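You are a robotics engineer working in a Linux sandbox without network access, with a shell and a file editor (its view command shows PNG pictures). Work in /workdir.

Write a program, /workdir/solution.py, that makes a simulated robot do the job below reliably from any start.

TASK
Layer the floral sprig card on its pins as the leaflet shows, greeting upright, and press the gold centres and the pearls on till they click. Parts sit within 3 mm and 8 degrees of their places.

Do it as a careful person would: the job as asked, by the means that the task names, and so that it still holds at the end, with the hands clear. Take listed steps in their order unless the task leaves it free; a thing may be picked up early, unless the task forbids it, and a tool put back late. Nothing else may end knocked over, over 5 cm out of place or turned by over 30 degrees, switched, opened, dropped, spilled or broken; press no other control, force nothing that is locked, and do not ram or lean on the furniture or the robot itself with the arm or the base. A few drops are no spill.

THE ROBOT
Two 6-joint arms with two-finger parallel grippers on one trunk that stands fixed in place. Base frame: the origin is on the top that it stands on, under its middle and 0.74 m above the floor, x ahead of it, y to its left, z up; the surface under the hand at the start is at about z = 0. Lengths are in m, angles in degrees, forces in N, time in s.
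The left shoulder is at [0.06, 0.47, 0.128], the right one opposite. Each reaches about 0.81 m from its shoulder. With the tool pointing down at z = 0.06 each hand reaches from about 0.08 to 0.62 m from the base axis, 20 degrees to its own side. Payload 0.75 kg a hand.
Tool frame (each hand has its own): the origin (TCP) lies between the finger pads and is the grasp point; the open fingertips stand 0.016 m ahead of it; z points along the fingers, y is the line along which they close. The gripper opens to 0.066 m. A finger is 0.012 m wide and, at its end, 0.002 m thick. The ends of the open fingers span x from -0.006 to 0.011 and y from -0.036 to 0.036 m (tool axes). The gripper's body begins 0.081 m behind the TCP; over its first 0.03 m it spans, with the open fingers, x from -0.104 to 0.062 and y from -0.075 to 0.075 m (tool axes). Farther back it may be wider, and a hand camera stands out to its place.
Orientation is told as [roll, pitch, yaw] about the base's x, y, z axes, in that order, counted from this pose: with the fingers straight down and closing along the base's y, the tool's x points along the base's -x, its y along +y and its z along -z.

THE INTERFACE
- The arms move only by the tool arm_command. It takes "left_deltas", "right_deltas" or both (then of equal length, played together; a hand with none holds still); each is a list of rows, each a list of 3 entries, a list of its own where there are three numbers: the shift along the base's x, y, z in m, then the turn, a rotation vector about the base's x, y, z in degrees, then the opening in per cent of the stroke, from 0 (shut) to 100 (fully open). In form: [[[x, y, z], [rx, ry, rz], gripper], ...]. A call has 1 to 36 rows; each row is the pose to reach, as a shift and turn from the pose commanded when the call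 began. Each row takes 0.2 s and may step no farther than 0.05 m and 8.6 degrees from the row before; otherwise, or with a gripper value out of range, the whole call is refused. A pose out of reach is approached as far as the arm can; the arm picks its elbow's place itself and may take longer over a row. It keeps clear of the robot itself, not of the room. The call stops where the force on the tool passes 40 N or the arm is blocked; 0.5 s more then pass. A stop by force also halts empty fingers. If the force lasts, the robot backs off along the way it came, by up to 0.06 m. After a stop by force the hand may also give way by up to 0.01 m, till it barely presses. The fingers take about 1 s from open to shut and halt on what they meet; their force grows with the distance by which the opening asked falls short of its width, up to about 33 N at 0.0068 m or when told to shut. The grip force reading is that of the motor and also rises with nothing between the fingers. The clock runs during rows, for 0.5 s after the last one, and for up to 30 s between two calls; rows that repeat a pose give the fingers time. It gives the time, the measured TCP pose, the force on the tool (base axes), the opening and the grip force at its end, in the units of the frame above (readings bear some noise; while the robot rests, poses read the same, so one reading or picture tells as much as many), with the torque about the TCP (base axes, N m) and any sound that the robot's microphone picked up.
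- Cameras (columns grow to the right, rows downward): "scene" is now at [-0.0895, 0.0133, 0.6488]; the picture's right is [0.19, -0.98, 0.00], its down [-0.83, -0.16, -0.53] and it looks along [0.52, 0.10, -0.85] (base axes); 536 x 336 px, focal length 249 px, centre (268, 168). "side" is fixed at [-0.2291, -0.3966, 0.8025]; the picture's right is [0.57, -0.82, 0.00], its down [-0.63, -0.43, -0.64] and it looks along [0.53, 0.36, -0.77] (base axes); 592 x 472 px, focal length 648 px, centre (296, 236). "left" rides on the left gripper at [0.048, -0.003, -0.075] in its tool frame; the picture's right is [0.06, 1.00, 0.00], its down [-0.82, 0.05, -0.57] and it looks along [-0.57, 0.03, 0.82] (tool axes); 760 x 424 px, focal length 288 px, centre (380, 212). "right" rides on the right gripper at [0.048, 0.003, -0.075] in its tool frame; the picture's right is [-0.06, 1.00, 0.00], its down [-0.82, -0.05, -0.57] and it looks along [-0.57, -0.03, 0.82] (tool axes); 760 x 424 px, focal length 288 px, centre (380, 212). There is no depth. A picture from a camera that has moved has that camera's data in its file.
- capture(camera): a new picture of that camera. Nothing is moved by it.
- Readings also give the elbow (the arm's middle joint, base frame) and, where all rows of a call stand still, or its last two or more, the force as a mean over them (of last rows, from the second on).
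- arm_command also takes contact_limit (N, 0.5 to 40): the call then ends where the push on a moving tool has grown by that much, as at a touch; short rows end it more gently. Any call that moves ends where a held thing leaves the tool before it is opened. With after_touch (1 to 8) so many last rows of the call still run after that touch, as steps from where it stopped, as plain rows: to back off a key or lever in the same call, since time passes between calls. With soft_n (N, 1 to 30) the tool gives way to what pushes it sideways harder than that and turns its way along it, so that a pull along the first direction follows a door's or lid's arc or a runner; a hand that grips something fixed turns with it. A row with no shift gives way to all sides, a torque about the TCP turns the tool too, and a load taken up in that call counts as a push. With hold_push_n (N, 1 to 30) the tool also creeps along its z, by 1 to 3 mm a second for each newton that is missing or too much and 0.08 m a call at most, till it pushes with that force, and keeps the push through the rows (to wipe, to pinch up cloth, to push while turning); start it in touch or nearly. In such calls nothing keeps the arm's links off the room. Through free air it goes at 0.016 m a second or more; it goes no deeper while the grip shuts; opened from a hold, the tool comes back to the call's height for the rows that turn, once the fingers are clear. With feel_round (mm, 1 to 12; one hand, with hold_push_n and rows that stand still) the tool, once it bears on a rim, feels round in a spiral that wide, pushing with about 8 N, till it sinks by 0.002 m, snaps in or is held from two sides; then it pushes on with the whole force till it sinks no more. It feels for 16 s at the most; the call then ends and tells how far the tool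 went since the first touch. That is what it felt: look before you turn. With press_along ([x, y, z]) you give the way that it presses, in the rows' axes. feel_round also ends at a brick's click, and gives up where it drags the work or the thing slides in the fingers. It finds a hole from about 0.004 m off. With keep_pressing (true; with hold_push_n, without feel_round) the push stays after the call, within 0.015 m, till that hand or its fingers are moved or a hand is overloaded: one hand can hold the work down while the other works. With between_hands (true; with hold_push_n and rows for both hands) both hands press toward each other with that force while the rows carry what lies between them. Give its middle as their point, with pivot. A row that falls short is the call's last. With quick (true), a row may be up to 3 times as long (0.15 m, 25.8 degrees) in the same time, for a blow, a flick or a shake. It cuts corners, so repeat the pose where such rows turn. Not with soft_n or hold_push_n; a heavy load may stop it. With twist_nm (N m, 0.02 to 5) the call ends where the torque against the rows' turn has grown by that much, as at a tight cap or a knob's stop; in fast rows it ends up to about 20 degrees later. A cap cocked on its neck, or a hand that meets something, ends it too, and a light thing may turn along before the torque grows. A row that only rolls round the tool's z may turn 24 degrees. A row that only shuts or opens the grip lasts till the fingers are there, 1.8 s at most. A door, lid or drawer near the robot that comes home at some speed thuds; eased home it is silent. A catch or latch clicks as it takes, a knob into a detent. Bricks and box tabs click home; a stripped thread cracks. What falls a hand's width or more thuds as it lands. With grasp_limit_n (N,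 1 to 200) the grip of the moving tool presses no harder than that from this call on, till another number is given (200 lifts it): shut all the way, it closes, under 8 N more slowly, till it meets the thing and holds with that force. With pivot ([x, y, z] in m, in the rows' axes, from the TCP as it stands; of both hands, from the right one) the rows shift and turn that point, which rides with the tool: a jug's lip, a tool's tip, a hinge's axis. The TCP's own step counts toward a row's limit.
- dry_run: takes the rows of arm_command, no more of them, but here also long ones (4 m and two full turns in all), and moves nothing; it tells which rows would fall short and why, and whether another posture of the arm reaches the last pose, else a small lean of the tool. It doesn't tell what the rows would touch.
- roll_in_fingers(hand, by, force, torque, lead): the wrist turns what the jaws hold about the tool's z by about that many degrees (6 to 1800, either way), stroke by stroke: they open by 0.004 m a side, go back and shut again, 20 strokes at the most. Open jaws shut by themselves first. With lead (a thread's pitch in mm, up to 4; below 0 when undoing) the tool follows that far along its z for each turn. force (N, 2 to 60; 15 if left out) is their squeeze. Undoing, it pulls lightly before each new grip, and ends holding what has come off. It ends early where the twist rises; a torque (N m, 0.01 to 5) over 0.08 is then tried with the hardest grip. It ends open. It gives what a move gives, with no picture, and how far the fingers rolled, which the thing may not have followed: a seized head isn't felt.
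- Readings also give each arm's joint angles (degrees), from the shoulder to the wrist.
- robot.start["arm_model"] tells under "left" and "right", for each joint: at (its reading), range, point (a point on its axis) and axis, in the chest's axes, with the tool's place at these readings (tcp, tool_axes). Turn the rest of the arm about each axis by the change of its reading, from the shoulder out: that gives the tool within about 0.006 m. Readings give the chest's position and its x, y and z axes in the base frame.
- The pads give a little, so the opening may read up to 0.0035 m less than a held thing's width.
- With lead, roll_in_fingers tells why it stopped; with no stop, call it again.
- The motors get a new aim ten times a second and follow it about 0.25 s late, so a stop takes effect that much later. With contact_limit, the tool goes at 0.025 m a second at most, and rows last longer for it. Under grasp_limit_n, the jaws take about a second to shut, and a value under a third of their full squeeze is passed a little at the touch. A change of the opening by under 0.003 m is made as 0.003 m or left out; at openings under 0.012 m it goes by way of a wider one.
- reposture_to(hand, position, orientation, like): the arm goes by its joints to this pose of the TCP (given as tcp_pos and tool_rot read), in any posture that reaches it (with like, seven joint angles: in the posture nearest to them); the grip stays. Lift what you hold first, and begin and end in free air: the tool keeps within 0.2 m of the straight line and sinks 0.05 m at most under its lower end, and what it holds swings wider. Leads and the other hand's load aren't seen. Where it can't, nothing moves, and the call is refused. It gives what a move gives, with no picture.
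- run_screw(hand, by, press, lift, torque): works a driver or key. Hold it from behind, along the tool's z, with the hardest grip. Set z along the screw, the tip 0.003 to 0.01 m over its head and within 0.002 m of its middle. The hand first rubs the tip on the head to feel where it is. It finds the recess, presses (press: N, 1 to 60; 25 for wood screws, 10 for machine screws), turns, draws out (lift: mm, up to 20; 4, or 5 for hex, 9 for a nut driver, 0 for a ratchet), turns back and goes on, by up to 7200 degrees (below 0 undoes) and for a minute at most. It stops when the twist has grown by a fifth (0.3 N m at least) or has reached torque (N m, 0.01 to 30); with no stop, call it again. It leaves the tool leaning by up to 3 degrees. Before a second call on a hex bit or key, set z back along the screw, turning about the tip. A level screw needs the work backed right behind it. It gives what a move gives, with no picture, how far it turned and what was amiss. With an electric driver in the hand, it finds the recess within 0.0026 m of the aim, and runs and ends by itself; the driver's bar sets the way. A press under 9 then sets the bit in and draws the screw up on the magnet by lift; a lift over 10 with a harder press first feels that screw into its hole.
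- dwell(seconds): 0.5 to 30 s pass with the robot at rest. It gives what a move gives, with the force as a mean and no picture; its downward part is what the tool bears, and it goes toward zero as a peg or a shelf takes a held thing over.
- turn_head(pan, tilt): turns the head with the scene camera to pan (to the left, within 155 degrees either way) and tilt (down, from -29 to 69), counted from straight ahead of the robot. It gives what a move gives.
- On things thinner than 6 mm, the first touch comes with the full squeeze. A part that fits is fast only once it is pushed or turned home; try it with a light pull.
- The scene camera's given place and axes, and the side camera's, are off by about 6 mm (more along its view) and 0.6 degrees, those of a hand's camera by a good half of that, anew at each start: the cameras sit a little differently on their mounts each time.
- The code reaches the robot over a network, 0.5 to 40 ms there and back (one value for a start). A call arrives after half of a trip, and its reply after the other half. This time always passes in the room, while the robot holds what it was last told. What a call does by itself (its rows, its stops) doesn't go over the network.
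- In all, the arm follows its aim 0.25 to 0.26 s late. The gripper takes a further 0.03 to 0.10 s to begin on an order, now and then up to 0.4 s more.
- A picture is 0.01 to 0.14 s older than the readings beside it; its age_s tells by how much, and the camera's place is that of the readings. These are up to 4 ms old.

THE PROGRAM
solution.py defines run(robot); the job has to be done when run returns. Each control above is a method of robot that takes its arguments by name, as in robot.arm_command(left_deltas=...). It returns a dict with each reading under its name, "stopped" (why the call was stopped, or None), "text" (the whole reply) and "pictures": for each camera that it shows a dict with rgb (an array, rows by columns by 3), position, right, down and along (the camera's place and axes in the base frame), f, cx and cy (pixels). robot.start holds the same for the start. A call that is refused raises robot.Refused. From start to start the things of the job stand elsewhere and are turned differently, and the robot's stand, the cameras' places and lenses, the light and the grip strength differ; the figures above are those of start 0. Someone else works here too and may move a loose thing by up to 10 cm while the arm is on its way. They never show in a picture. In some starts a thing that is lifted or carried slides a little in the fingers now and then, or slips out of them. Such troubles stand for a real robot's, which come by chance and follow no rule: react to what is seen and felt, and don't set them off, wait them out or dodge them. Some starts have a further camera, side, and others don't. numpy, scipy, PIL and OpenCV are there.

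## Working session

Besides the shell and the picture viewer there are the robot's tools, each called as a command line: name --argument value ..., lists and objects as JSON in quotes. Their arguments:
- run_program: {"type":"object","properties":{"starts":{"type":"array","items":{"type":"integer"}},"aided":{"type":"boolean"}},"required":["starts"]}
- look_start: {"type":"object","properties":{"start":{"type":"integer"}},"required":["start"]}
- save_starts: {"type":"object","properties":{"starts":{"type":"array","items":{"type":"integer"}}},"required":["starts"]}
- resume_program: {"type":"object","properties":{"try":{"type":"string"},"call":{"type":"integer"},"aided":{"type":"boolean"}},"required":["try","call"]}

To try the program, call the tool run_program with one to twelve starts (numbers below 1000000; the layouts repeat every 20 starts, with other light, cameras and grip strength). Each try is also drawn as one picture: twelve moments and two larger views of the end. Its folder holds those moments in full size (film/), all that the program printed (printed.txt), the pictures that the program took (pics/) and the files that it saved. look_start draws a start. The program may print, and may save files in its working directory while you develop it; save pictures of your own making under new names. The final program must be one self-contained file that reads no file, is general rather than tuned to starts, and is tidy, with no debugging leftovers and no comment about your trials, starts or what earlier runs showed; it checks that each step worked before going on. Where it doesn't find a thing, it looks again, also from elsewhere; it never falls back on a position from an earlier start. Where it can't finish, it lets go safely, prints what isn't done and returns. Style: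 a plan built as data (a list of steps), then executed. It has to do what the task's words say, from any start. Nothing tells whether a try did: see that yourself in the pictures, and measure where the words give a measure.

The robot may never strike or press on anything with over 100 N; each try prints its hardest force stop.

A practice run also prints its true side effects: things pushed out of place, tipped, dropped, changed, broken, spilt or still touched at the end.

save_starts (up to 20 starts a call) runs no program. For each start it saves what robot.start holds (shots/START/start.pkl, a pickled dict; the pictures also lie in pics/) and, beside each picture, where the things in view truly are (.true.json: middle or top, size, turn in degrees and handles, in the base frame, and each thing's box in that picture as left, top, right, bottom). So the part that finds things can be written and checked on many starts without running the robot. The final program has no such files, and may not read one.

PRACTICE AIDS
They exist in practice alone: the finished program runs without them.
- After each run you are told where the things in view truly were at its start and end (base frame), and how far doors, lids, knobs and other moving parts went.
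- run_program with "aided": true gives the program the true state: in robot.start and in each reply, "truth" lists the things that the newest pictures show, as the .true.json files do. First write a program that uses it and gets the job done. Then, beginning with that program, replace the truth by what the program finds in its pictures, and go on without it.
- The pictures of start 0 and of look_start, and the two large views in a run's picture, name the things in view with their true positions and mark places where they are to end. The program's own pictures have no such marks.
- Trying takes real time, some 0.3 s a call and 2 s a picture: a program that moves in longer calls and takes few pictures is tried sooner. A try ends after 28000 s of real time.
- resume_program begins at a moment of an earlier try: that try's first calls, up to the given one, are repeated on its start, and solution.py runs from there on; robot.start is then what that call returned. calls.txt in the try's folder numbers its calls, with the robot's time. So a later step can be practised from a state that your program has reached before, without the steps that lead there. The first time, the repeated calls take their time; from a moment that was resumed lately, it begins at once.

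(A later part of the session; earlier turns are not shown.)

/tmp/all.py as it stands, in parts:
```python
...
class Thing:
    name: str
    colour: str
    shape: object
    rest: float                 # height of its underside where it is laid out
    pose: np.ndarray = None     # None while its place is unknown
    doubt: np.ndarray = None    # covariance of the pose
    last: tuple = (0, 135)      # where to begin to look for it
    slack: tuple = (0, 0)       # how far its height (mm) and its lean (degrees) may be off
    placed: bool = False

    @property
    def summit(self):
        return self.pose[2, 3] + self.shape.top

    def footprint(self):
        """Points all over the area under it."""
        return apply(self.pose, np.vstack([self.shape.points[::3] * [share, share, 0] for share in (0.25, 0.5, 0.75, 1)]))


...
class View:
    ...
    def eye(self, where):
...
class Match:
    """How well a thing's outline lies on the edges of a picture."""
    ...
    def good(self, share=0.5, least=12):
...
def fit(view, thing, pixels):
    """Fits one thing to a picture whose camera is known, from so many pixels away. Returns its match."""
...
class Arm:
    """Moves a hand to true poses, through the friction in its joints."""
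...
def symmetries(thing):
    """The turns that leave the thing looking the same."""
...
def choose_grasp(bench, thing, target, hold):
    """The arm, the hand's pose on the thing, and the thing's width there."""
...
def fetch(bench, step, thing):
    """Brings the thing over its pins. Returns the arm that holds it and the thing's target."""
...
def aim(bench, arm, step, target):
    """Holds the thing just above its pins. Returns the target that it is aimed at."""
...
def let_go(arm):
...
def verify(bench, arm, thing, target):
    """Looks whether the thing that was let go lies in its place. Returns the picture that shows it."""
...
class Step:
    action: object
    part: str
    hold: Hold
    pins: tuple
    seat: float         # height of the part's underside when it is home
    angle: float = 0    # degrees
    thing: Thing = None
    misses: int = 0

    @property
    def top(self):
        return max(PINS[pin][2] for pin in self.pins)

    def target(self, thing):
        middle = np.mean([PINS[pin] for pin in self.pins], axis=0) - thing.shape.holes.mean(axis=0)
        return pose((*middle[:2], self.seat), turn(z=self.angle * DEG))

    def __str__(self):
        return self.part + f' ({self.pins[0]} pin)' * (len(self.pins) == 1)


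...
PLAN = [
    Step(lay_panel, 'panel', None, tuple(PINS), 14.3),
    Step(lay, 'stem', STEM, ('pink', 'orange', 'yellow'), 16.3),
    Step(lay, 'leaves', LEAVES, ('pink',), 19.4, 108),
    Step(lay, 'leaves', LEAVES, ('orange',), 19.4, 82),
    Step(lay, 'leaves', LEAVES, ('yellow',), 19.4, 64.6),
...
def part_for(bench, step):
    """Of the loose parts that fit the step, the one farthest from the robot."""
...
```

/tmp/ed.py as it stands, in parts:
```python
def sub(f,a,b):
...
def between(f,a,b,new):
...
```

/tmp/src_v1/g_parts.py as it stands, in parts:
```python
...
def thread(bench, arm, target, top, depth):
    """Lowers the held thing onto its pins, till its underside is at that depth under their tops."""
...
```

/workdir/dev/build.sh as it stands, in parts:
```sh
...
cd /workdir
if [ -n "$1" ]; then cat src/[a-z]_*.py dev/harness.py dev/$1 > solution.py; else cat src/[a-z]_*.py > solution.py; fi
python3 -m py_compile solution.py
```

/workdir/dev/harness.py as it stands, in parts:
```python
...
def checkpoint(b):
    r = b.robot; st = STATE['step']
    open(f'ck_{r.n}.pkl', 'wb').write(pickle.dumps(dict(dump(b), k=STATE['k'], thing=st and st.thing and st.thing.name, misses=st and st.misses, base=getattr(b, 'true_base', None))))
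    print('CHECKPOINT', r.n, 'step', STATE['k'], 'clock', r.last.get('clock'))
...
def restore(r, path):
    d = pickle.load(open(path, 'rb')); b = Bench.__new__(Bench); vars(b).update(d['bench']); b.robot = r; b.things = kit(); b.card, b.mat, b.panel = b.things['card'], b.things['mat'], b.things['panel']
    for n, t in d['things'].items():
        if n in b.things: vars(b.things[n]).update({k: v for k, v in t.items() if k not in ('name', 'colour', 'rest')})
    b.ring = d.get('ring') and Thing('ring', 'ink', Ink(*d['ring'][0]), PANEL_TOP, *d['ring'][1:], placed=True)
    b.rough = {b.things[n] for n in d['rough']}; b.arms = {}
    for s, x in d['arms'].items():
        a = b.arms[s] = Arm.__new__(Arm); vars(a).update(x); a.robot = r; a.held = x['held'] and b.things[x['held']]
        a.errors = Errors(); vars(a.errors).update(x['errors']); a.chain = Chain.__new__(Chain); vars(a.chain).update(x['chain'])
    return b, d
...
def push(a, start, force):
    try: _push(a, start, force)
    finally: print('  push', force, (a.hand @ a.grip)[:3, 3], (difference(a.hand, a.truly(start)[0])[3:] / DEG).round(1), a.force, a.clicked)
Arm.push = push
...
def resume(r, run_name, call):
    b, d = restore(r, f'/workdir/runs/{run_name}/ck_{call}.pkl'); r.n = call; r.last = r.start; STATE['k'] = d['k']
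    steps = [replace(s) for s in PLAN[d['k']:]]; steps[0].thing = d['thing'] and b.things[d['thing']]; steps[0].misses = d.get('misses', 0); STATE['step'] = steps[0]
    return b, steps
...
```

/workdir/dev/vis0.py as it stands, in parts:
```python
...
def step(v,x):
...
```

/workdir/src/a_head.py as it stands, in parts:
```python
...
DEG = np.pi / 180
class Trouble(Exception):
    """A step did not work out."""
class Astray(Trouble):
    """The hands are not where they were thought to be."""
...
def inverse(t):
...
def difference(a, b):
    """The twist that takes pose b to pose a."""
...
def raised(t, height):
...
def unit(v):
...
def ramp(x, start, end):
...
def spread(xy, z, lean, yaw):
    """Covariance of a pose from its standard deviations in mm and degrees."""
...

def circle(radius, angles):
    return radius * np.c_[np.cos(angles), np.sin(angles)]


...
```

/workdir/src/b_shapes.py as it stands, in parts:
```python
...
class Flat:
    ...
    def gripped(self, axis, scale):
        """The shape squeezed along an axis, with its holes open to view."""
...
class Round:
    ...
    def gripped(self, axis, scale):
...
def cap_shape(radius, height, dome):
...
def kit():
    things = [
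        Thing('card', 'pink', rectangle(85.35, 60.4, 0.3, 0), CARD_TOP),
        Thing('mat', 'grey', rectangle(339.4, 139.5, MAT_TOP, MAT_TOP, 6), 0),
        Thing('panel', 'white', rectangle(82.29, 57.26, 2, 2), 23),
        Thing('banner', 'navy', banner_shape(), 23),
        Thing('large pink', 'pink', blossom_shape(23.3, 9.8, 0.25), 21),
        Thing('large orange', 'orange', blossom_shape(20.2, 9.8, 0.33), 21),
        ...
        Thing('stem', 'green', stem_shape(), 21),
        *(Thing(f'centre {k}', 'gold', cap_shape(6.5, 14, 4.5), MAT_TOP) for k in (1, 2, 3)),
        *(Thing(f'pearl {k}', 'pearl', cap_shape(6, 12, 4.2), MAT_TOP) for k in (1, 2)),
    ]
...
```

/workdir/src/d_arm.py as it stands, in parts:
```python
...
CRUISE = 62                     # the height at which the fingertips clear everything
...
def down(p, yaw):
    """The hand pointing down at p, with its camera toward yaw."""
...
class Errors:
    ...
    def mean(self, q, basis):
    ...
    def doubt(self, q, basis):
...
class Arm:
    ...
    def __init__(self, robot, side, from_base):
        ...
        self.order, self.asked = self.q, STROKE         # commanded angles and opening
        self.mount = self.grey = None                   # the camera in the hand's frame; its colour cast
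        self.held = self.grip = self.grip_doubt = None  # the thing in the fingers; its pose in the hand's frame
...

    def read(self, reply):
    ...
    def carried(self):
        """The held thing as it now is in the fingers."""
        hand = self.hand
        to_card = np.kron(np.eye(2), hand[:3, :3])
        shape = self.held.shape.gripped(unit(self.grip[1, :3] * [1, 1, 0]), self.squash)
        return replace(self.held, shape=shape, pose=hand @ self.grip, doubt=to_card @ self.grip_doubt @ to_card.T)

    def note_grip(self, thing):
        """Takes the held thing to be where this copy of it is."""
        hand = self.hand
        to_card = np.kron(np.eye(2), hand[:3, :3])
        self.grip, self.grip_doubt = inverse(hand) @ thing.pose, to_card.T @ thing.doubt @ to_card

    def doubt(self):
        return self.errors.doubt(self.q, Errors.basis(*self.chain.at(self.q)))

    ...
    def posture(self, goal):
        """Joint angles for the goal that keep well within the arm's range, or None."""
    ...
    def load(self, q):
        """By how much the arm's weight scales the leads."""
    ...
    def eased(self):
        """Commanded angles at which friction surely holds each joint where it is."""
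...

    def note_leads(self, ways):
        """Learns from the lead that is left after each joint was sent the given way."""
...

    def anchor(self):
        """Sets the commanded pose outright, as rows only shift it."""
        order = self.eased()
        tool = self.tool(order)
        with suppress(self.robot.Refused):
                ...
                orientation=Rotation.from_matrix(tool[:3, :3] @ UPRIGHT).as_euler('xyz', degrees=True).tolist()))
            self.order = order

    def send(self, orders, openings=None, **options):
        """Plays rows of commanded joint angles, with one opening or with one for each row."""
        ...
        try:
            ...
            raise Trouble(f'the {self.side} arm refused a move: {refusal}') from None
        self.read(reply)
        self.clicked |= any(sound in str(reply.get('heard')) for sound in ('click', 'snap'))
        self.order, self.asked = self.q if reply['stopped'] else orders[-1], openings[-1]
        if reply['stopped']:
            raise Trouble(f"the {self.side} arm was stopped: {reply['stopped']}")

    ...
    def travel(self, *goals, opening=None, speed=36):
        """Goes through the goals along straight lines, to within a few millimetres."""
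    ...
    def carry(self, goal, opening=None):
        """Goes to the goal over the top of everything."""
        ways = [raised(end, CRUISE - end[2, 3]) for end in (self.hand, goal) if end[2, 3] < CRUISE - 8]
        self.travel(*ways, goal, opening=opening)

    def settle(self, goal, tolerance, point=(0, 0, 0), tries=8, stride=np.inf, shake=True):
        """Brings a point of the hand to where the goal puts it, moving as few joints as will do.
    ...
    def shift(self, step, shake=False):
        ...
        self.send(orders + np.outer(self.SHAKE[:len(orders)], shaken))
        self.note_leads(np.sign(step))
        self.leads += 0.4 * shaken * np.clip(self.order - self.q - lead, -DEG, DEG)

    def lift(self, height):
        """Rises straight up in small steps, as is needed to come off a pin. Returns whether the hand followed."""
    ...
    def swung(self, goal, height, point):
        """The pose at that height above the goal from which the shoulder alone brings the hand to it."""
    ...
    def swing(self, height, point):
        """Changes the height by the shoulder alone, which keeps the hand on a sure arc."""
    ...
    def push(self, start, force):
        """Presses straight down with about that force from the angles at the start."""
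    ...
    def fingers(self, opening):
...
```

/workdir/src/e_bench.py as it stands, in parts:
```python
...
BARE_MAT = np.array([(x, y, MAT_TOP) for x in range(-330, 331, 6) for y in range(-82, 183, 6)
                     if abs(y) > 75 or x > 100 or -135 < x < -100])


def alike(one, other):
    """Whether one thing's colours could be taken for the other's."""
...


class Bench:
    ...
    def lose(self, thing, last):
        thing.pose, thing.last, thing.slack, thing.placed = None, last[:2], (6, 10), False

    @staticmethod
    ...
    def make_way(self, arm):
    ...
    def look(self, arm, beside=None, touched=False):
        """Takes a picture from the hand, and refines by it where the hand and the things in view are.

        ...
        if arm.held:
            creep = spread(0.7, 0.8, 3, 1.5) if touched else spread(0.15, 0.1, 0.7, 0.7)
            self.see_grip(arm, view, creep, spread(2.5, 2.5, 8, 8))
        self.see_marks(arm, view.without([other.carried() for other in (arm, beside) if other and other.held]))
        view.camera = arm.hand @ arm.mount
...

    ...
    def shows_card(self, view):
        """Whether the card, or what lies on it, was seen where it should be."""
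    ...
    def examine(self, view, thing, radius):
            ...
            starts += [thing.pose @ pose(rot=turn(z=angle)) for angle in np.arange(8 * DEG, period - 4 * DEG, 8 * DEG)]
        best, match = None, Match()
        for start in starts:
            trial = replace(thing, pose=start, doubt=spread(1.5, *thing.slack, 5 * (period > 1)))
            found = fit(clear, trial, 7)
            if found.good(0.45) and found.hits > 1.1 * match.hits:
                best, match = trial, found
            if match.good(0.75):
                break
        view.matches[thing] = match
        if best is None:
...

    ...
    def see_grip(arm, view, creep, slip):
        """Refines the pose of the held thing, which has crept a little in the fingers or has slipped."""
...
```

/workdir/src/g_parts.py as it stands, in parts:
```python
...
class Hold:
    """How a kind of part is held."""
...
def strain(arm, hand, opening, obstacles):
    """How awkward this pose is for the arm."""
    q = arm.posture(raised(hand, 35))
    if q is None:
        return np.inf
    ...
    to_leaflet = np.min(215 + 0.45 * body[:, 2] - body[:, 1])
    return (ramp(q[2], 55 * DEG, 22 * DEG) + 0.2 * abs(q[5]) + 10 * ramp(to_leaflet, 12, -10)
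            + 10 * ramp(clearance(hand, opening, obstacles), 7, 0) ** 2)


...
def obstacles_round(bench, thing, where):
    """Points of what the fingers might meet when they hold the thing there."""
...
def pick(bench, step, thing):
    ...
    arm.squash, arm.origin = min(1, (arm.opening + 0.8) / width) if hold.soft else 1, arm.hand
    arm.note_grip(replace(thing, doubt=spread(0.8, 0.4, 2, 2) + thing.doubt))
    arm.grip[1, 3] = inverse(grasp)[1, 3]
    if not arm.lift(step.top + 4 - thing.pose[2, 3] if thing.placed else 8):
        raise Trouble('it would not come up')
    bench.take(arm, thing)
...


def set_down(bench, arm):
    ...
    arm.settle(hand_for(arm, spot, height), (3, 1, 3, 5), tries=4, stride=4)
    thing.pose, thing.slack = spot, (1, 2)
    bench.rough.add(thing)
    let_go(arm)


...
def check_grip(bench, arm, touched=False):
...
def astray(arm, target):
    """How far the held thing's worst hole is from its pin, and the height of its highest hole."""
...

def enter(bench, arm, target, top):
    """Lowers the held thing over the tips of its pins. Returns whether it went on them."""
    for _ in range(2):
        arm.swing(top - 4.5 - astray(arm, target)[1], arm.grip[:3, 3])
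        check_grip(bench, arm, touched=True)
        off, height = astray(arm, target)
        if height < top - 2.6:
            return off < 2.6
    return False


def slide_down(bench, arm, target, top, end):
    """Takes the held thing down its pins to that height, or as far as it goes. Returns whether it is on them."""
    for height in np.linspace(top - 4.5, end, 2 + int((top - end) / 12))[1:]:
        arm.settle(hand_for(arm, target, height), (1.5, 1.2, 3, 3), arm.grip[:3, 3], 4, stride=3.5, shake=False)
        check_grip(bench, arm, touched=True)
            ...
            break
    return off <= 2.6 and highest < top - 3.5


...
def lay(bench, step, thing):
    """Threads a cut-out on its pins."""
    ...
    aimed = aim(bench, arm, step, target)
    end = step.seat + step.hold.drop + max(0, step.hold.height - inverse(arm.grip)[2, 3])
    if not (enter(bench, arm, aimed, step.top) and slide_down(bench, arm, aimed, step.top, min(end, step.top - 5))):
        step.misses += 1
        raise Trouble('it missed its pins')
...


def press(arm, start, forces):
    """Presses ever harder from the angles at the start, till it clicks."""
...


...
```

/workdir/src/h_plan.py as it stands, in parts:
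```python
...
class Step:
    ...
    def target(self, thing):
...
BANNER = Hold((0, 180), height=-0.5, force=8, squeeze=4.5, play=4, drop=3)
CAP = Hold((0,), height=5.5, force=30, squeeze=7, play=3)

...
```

```bash
cd /workdir && cat > /tmp/e3.py <<'EOF'
exec(open('/tmp/ed.py').read())
sub('src/b_shapes.py','cap_shape(6.5, 14, 4.5)','cap_shape(6.25, 14, 4.9)')
sub('src/b_shapes.py','cap_shape(6, 12, 4.2)','cap_shape(5.9, 11.7, 4.8)')
sub('src/a_head.py','''def circle(''','''def turned_doubt(doubt, rot):
    both = np.kron(np.eye(2), rot)
    return both @ doubt @ both.T


def circle(''')
# arm
sub('src/d_arm.py','''    SHAKE = ''','''    LEAD_RANGE = np.array([0.25, 0.7, 0.5, 0.6, 0.6, 0.3]) * DEG
    SHAKE = ''')
sub('src/d_arm.py','''        self.mount = self.grey = None ''','''        self.adrift = True                              # whether the commanded pose is known only roughly
        self.mount = self.grey = None ''')
between('src/d_arm.py','        hand = self.hand\n        to_card = np.kron(np.eye(2), hand[:3, :3])\n        shape =','    def doubt(self):','''        hand = self.hand
        shape = self.held.shape.gripped(unit(self.grip[1, :3] * [1, 1, 0]), self.squash)
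        return replace(self.held, shape=shape, pose=hand @ self.grip, doubt=turned_doubt(self.grip_doubt, hand[:3, :3]))

    def note_grip(self, thing):
        """Takes the held thing to be where this copy of it is."""
        hand = self.hand
        self.grip, self.grip_doubt = inverse(hand) @ thing.pose, turned_doubt(thing.doubt, hand[:3, :3].T)

''')
between('src/d_arm.py','    def note_leads(','    def anchor(','''    def note_leads(self, ways, shaken=False):
        """Learns from the lead that is left after each joint was sent the given way or was shaken."""
        misses = (self.order - self.q) / self.load(self.q) - self.leads
        self.leads += 0.4 * np.clip(misses, -0.5 * DEG, 0.5 * DEG) * np.array([ways < 0, ways > 0]) * ~self.WRIST
        self.leads += 0.4 * np.clip(misses.mean(axis=0), -DEG, DEG) * shaken
        self.leads = self.LEADS + np.clip(self.leads - self.LEADS, -self.LEAD_RANGE, self.LEAD_RANGE)
        self.leads[0] = np.minimum(self.leads[0], self.leads[1] - 0.15 * DEG)

''')
sub('src/d_arm.py','''        self.note_leads(np.sign(step))
        self.leads += 0.4 * shaken * np.clip(self.order - self.q - lead, -DEG, DEG)
''','''        self.note_leads(np.sign(step), shaken)
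''')
sub('src/d_arm.py','''        """Sets the commanded pose outright, as rows only shift it."""
        order = self.eased()
''','''        """Sets the commanded pose outright, as rows only shift it. The hand must be in free air."""
        if not self.adrift:
            return
        order = self.eased()
''')
sub('src/d_arm.py','''            self.order = order

    def send''','''            self.order, self.adrift = order, False

    def send''')
sub('src/d_arm.py','''        self.read(reply)
        self.clicked |= any(sound in str(reply.get('heard')) for sound in ('click', 'snap'))
        self.order, self.asked = self.q if reply['stopped'] else orders[-1], openings[-1]
        if reply['stopped']:
''','''        before = self.q
        self.read(reply)
        self.clicked |= any(sound in str(reply.get('heard')) for sound in ('click', 'snap'))
        self.order, self.asked = orders[-1], openings[-1]
        if reply['stopped']:        # the command is now the pose at the stop, from which the arm has since sagged
            self.order, self.adrift = before if abs(self.q - before).max() < 1.5 * DEG else self.q, True
''')
sub('src/d_arm.py','''        ways = [raised(end, CRUISE - end[2, 3]) for end in (self.hand, goal) if end[2, 3] < CRUISE - 8]
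''','''        if self.hand[2, 3] > 44:
            self.anchor()
        ways = [raised(end, CRUISE - end[2, 3]) for end in (self.hand, goal) if end[2, 3] < CRUISE - 8]
''')
# bench
sub('src/e_bench.py','''            creep = spread(0.7, 0.8, 3, 1.5) if touched else spread(0.15, 0.1, 0.7, 0.7)
            self.see_grip(arm, view, creep, spread(2.5, 2.5, 8, 8))
''','''            doubts = (turned_doubt(doubt, arm.hand[:3, :3]) for doubt in (PUSHED if touched else CREPT, SLIPPED))
            self.see_grip(arm, view, *doubts)
''')
sub('src/e_bench.py','''def alike(''','''# How far a held thing may have moved since the last look, along and about the tool's axes.
CREPT, PUSHED, SLIPPED = (np.diag(np.square(np.multiply(deviations, [1, 1, 1, DEG, DEG, DEG]))) for deviations in (
    (0.15, 0.05, 0.1, 0.5, 0.7, 0.7), (0.7, 0.1, 0.8, 2, 3, 1.5), (2.5, 0.2, 2.5, 4, 10, 8)))


def alike(''')
sub('src/e_bench.py','''abs(y) > 75 or x > 100 or -135 < x < -100])


''','''abs(y) > 75 or x > 100 or -135 < x < -100])
''')
between('src/e_bench.py','        best, match = None, Match()\n        for start in starts','        view.matches[thing] = match','''        best, match = None, Match()
        for slack, start in product(dict.fromkeys([thing.slack if thing.placed else (0, 0), thing.slack]), starts):
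            trial = replace(thing, pose=start, doubt=spread(1.5, *slack, 5 * (period > 1)))
            found = fit(clear, trial, 7)
            if found.good(0.45) and found.hits > 1.1 * match.hits:
                best, match = trial, found
            if match.good(0.75):
                break
''')
sub('src/e_bench.py','''thing.pose, thing.last, thing.slack, thing.placed = None, last[:2], (6, 10), False
''','''thing.pose, thing.last, thing.placed = None, last[:2], False
        thing.slack = (6, 10) if isinstance(thing.shape, Flat) else (0, 0)
''')
# parts
sub('src/g_parts.py','''    q = arm.posture(raised(hand, 35))
''','''    q = arm.posture(raised(hand, 70 - hand[2, 3]))
''')
sub('src/g_parts.py',"(ramp(q[2], 55 * DEG, 22 * DEG) + 0.2","(4 * ramp(q[2], 60 * DEG, 22 * DEG) ** 2 + 0.2")
sub('src/g_parts.py','''    arm.note_grip(replace(thing, doubt=spread(0.8, 0.4, 2, 2) + thing.doubt))
    arm.grip[1, 3] = inverse(grasp)[1, 3]
''','''    arm.note_grip(replace(thing, doubt=spread(0.8, 0.4, 2, 2) + thing.doubt))
    arm.grip[1, 3] = inverse(grasp)[1, 3]
    arm.grip_doubt[1, :] = arm.grip_doubt[:, 1] = np.eye(6)[1] * (0.8 if hold.soft else 0.2) ** 2
''')
sub('src/g_parts.py','''    thing.pose, thing.slack = spot, (1, 2)
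''','''    thing.pose, thing.slack = spot, (0.1, 0.1)
''')
between('src/g_parts.py','def enter(','def slide_down','''def enter(bench, arm, target, top):
    """Lowers the held thing over the tips of its pins. Returns whether it went on them."""
    first = arm.grip
    for extra in (0, 1.5, 3, 4.5):
        arm.swing(top - 4.5 - extra - astray(arm, target)[1], arm.grip[:3, 3])
        check_grip(bench, arm, touched=True)
        off, height = astray(arm, target)
        if height < top - 2.8:
            return off < 2.6
        if first[2, 3] - arm.grip[2, 3] > 1.2:
            break
    return False


''')
between('src/g_parts.py','def press(arm',None,'''def press_home(bench, step, thing):
    """Presses ever harder on a cap with the shut fingers, till it clicks."""
    top, point = raised(step.target(thing), thing.shape.top), np.zeros(3)
    obstacles = obstacles_round(bench, thing, top)

    def effort(way):
        arm, goal = way
        return strain(arm, goal, 0, obstacles) + np.linalg.norm(difference(goal, arm.hand) / [400, 400, 400, 4, 4, 4])

    arm, goal = min(((arm, down(top[:3, 3], yaw * 15 * DEG)) for arm in bench.arms.values() for yaw in range(24)), key=effort)
    bench.make_way(arm)
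    arm.carry(raised(goal, 12), 30)
    if not bench.shows_card(bench.look(arm)):
        raise Astray('the card does not show where it should')
    arm.fingers(0)
    arm.settle(arm.swung(goal, 3, point), (0.8, 1.5, 2, 10))
    arm.swing(top[2, 3] - 1 - arm.hand[2, 3], point)
    start, arm.clicked = arm.q, False
    for force in (8, 16, 22, 27, 32):
        with suppress(Trouble):
            arm.push(start, force)
        if arm.clicked:
            break
    arm.push(arm.q, 0)
    arm.lift(6)
    arm.travel(raised(arm.hand, 20), opening=60)
    if not arm.clicked:
        raise Trouble('it did not click')


def press_on(bench, step, thing):
    """Sets a cap on its pin and presses it home."""
    if not thing.placed:
        lay(bench, step, thing)
    press_home(bench, step, thing)
''')
sub('src/g_parts.py','''    end = step.seat + step.hold.drop + max(0, step.hold.height - inverse(arm.grip)[2, 3])
    if not (enter(bench, arm, aimed, step.top) and slide_down(bench, arm, aimed, step.top, min(end, step.top - 5))):
''','''    end = step.seat + step.hold.drop + max(0, step.hold.height - inverse(arm.grip)[2, 3])
    if not (enter(bench, arm, aimed, step.top) and slide_down(bench, arm, aimed, step.top, min(end, step.top - 4.5))):
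''')
sub('src/g_parts.py','''    return off <= 2.6 and highest < top - 3.5
''','''    return off <= 2.6 and highest < top - 2.8
''')
sub('src/h_plan.py','CAP = Hold((0,), height=5.5, force=30, squeeze=7, play=3)','CAP = Hold((0,), height=5.5, force=20, squeeze=6.5, play=3, drop=1)')
EOF
python3 /tmp/e3.py; sed -i 's/        if t.get_type()==.function. and s.is_local.*$//' dev/lint.py; python3 dev/lint.py; sed -n '/^def verify/,/^def press_home/p' src/g_parts.py
```

```text
undefined self in top
unused globals {'tilt'}
unused attrs set()
unknown attrs set()
lines 1726 long []
def verify(bench, arm, thing, target):
    """Looks whether the thing that was let go lies in its place. Returns the picture that shows it."""
    bench.rough.add(thing)
    for shift in (0, 25):
        if shift:
            arm.travel(arm.hand @ pose((-shift, 0, -shift)))
        view = bench.look(arm)
        if thing not in bench.rough or bench.examine(view, thing, 0):
            break
    else:
        bench.lose(thing, target[:3, 3])
        raise Trouble('it is not on its pins')
    error = difference(thing.pose, target)
    yaw = wrapped(heading(thing.pose) - heading(target), thing.shape.period) * (thing.shape.period > 1)
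    if np.hypot(*error[:2]) > 2.5 or error[2] > 3 or abs(yaw) > 5 * DEG:
        raise Trouble('it sits askew')
    return view


def lay(bench, step, thing):
    """Threads a cut-out on its pins."""
    arm, target = fetch(bench, step, thing)
    aimed = aim(bench, arm, step, target)
    end = step.seat + step.hold.drop + max(0, step.hold.height - inverse(arm.grip)[2, 3])
    if not (enter(bench, arm, aimed, step.top) and slide_down(bench, arm, aimed, step.top, min(end, step.top - 4.5))):
        step.misses += 1
        raise Trouble('it missed its pins')
    thing.pose, thing.slack, thing.placed = target, (1.5, 3), True
    let_go(arm)
    verify(bench, arm, thing, target)


def press_home(bench, step, thing):
```

```bash
cd /workdir && cat > /tmp/e4.py <<'EOF'
exec(open('/tmp/ed.py').read())
sub('src/b_shapes.py','''    placed: bool = False
''','''    placed: bool = False
    fast: bool = False          # whether it has clicked home
''')
between('src/g_parts.py','def lay(bench','def press_home','''def thread(bench, arm, step, target):
    """Puts the held thing on its pins. Returns whether it went on."""
    aimed, arm.clicked = aim(bench, arm, step, target), False
    end = step.seat + step.hold.drop + max(0, step.hold.height - inverse(arm.grip)[2, 3])
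    try:
        return enter(bench, arm, aimed, step.top) and slide_down(bench, arm, aimed, step.top, min(end, step.top - 4.5))
    except Trouble:
        if not arm.clicked:     # a cap that snaps on is reported as having left the fingers
            raise
    return True


def lay(bench, step, thing):
    """Takes a part and leaves it on its pins."""
    arm, target = fetch(bench, step, thing)
    if not (thread(bench, arm, step, target) or arm.clicked):
        step.misses += 1
        raise Trouble('it missed its pins')
    thing.pose, thing.slack, thing.placed, thing.fast = target, (1.5, 3), True, arm.clicked
    let_go(arm)
    if not thing.fast:
        verify(bench, arm, thing, target)


''')
between('src/g_parts.py','''    arm.push(arm.q, 0)
    arm.lift(6)''',None,'''    thing.fast = arm.clicked
    arm.push(arm.q, 0)
    arm.lift(6)
    arm.travel(raised(arm.hand, 20), opening=60)
    if not thing.fast:
        verify(bench, arm, thing, step.target(thing))
        raise Trouble('it did not click')


def press_on(bench, step, thing):
    """Sets a cap on its pin and presses it home."""
    if not (thing.fast or step.seated and thing.placed):
        step.seated = False
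        lay(bench, step, thing)
        step.seated = True
    if not thing.fast:
        press_home(bench, step, thing)
''')
sub('src/h_plan.py','''    misses: int = 0
''','''    misses: int = 0
    seated: bool = False
''')
sub('dev/harness.py',"(a.hand @ a.grip)[:3, 3], (difference","a.hand[:3, 3], (difference")
sub('dev/harness.py',"steps[0].misses = d.get('misses', 0);","steps[0].misses = d.get('misses') or 0; steps[0].seated = bool(d.get('seated'));")
sub('dev/harness.py',"misses=st and st.misses,","misses=st and st.misses, seated=st and st.seated,")
sub('dev/harness.py',"a = b.arms[s] = Arm.__new__(Arm); vars(a).update(x);","a = b.arms[s] = Arm.__new__(Arm); a.adrift = True; vars(a).update(x);")
EOF
python3 /tmp/e4.py; python3 dev/lint.py; dev/build.sh all.py; cat > dev/t_gr.py <<'EOF'
exec(open('/workdir/solution.py').read())
class R: start={}
for run,call in (('025_start22',None),('025_start25',None),('025_start31',None)):
    import glob
    cks=sorted(glob.glob(f'/workdir/runs/{run}/ck_*.pkl'),key=lambda f:int(f.split('_')[-1][:-4]))
    b,d=restore(R,cks[1]); print(run,b.arms['right'].chain.points[0])
    for s in PLAN[1:]:
        t=part_for(b,s); t0=time.time()
        arm,g,w=choose_grasp(b,t,s.target(t),s.hold)
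        qs=[arm.posture(raised(s.target(t),30)@x@g) for x in symmetries(t)]
        print('     ',s,'elbow',round(max(q[2] for q in qs if q is not None)/DEG),round(time.time()-t0,1)); t.placed=True; t.pose=s.target(t)
EOF
python3 dev/t_gr.py | paste - - | cut -c1-170
```

```text
undefined self in top
unused globals {'tilt'}
unused attrs set()
unknown attrs set()
lines 1744 long []
025_start22 [ 504.48 -204.6    80.  ]	 grasp stem left at [-229.7  137.1   21. ] yaw 180 lean 0 width 14.2
      stem elbow 79 0.0	 grasp leaves 3 right at [294.1 131.6  21. ] yaw 0 lean 12 width 13.8
      leaves (pink pin) elbow 48 0.4	 grasp leaves 2 right at [294.1  44.6  21. ] yaw 0 lean 0 width 13.8
      leaves (orange pin) elbow 51 0.3	 grasp leaves 1 right at [294.1 -42.4  21. ] yaw 0 lean 0 width 13.8
      leaves (yellow pin) elbow 71 0.3	 grasp large pink right at [216.1  43.1  21. ] yaw -26 lean 12 width 43.5
      large pink (pink pin) elbow 53 2.0	 grasp large orange right at [216.1 -43.9  21. ] yaw -6 lean 6 width 37.8
      large orange (orange pin) elbow 58 1.1	 grasp large yellow right at [216.2 135.   21. ] yaw -54 lean 0 width 33.2
      large yellow (yellow pin) elbow 71 0.2	 grasp small pink right at [145.2 -41.1  21. ] yaw -54 lean 12 width 31.4
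      small pink (pink pin) elbow 53 1.6	 grasp small orange right at [145.2 135.   21. ] yaw -54 lean 0 width 27.2
      small orange (orange pin) elbow 50 1.6	 grasp small yellow right at [145.2  47.1  21. ] yaw -18 lean 0 width 23.9
      small yellow (yellow pin) elbow 70 1.3	 grasp centre 2 left at [-176.1  170.2    9. ] yaw -163 lean 0 width 12.5
      centre (pink pin) elbow 93 3.4	 grasp centre 3 left at [-141.7  170.1    9. ] yaw 177 lean 6 width 12.5
      centre (orange pin) elbow 85 2.8	 grasp centre 1 left at [  0.2 101.7   9. ] yaw -146 lean 12 width 12.5
      centre (yellow pin) elbow 80 2.0	 grasp banner left at [  0.1 157.1  23. ] yaw 179 lean 0 width 18.1
      banner elbow 87 0.3	 grasp pearl 2 right at [226.6 178.    9. ] yaw -3 lean 6 width 11.8
      pearl (left pin) elbow 50 3.2	 grasp pearl 1 left at [-65.4 177.4   9. ] yaw 137 lean 0 width 11.8
      pearl (right pin) elbow 76 1.1	025_start25 [ 464.34 -257.89   80.1 ]
 grasp stem left at [-231.1  137.9   21. ] yaw -180 lean 6 width 14.2	      stem elbow 61 0.3
 grasp leaves 3 right at [293.9 131.5  21. ] yaw 0 lean 0 width 13.8	      leaves (pink pin) elbow 46 0.4
 grasp leaves 2 right at [293.9  44.5  21. ] yaw 0 lean 0 width 13.8	      leaves (orange pin) elbow 61 0.3
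 grasp leaves 1 right at [293.9 -44.   21. ] yaw 0 lean 0 width 13.8	      leaves (yellow pin) elbow 78 0.4
 grasp large pink right at [215.9  44.5  21. ] yaw -26 lean 6 width 43.5	      large pink (pink pin) elbow 54 1.7
 grasp large orange right at [215.9 -42.5  21. ] yaw -20 lean 0 width 37.8	      large orange (orange pin) elbow 60 0.7
 grasp large yellow right at [216.2 134.8  21. ] yaw -54 lean 0 width 33.2	      large yellow (yellow pin) elbow 78 0.3
 grasp small pink right at [144.8 -41.   21. ] yaw -54 lean 0 width 31.4	      small pink (pink pin) elbow 45 1.7
 grasp small orange right at [145.2 134.9  21. ] yaw -54 lean 0 width 27.2	      small orange (orange pin) elbow 60 1.6
 grasp small yellow right at [145.   46.8  21. ] yaw -54 lean 0 width 23.9	      small yellow (yellow pin) elbow 77 1.9
 grasp centre 3 left at [-112.1  167.8    9. ] yaw -143 lean 6 width 12.5	      centre (pink pin) elbow 77 3.2
 grasp centre 1 right at [ -0.4 102.5   9. ] yaw -43 lean 12 width 12.5	      centre (orange pin) elbow 75 3.0
 grasp centre 2 left at [-50.2 102.4   9. ] yaw -143 lean 12 width 12.5	      centre (yellow pin) elbow 54 3.5
 grasp banner right at [ -0.1 157.   23. ] yaw -1 lean 18 width 18.1	      banner elbow 90 0.4
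 grasp pearl 2 right at [ 98.2 163.2   9. ] yaw -43 lean 6 width 11.8	      pearl (left pin) elbow 63 1.1
 grasp pearl 1 right at [ 45.4 138.5   9. ] yaw -43 lean 6 width 11.8	      pearl (right pin) elbow 88 2.2
025_start31 [ 464.12 -151.9    80.1 ]	 grasp stem left at [-230.  137.   21.] yaw 180 lean 0 width 14.2
      stem elbow 70 0.0	 grasp leaves 3 right at [294.7 133.2  21. ] yaw 0 lean 0 width 13.8
      leaves (pink pin) elbow 65 0.3	 grasp leaves 2 right at [293.2  46.2  21. ] yaw 0 lean 0 width 13.8
      leaves (orange pin) elbow 78 0.3	 grasp leaves 1 right at [293.2 -42.3  21. ] yaw 0 lean 0 width 13.8
      leaves (yellow pin) elbow 92 0.3	 grasp large pink right at [215.2  44.7  21. ] yaw -20 lean 0 width 43.5
      large pink (pink pin) elbow 64 0.2	 grasp large orange right at [215.2 -42.3  21. ] yaw -20 lean 0 width 37.8
      large orange (orange pin) elbow 78 0.2	 grasp large yellow right at [216.3 135.2  21. ] yaw -54 lean 0 width 33.2
      large yellow (yellow pin) elbow 92 0.2	 grasp small pink right at [145.1 -41.   21. ] yaw -54 lean 0 width 31.4
      small pink (pink pin) elbow 64 1.4	 grasp small orange right at [145.1 135.2  21. ] yaw -54 lean 0 width 27.2
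      small orange (orange pin) elbow 77 1.4	 grasp small yellow right at [145.2  47.3  21. ] yaw -17 lean 0 width 23.9
      small yellow (yellow pin) elbow 92 1.6	 grasp centre 2 left at [-132.5  174.1    9. ] yaw -163 lean 6 width 12.5
      centre (pink pin) elbow 90 2.7	 grasp centre 3 right at [105.3 167.4   9. ] yaw -3 lean 6 width 12.5
      centre (orange pin) elbow 84 2.6	 grasp centre 1 left at [  0.3 101.3   9. ] yaw -146 lean 12 width 12.5
      centre (yellow pin) elbow 71 1.4	 grasp banner right at [ -0.8 157.2  23. ] yaw -1 lean 0 width 18.1
      banner elbow 82 0.2	 grasp pearl 1 left at [-64.  163.1   9. ] yaw -163 lean 0 width 11.8
      pearl (left pin) elbow 90 0.4	 grasp pearl 2 right at [ 70.8 148.5   9. ] yaw -43 lean 0 width 11.8
      pearl (right pin) elbow 95 0.4	
```

```bash
cd /workdir; ls; ls src dev; wc -l src/*; cat dev/build.sh; cat dev/all.py; cat dev/sm.sh
```

```text
__pycache__
dev
mont.py
pics
runs
shots
solution.py
src
start0
v
dev:
all.py
an1.py
an2.py
an3.py
an4.py
an5.py
an6.py
ba.pkl
ba.py
ba2.pkl
ba2.py
base0.py
build.sh
capfit.py
capfit2.py
col.py
drift.py
fake.py
fing.py
g1.py
g2.py
g3.py
g4.py
g5.py
g6.py
harness.py
id1.py
id2.py
idle.py
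kin.py
lay.py
ld.py
lf.py
lib.py
lint.py
m1.py
m2.py
m3.py
m4.py
mv.py
p1.py
p2.py
p3.py
p4.py
p5.py
pearl.py
pins.py
rect.py
rl.py
rl0.py
show.py
sm.sh
sq.py
t2.py
t3.py
t4.py
t5.py
t6.py
t_gr.py
t_mask.py
t_off.py
t_pan.py
t_scene.py
vis0.py

src:
a_head.py
b_shapes.py
c_vision.py
d_arm.py
e_bench.py
f_panel.py
g_parts.py
h_plan.py
  110 src/a_head.py
  194 src/b_shapes.py
  303 src/c_vision.py
  341 src/d_arm.py
  254 src/e_bench.py
  105 src/f_panel.py
  310 src/g_parts.py
  127 src/h_plan.py
 1744 total
#!/bin/bash
# build.sh [main file]: dev build with the harness; with no argument, the final program
cd /workdir
if [ -n "$1" ]; then cat src/[a-z]_*.py dev/harness.py dev/$1 > solution.py; else cat src/[a-z]_*.py > solution.py; fi
python3 -m py_compile solution.py
def main(r): real_run(r)
#!/bin/bash
# sm.sh RUN: the troubles of each try
for d in /workdir/runs/$1*; do echo "== $(basename $d)"; grep -nE "^[a-zG][a-z A-Z()]*: |Traceback|Error|   call " $d/printed.txt | grep -vE ": done|heard: snap'\]|held thing" | cut -c1-${2:-150}; done
```

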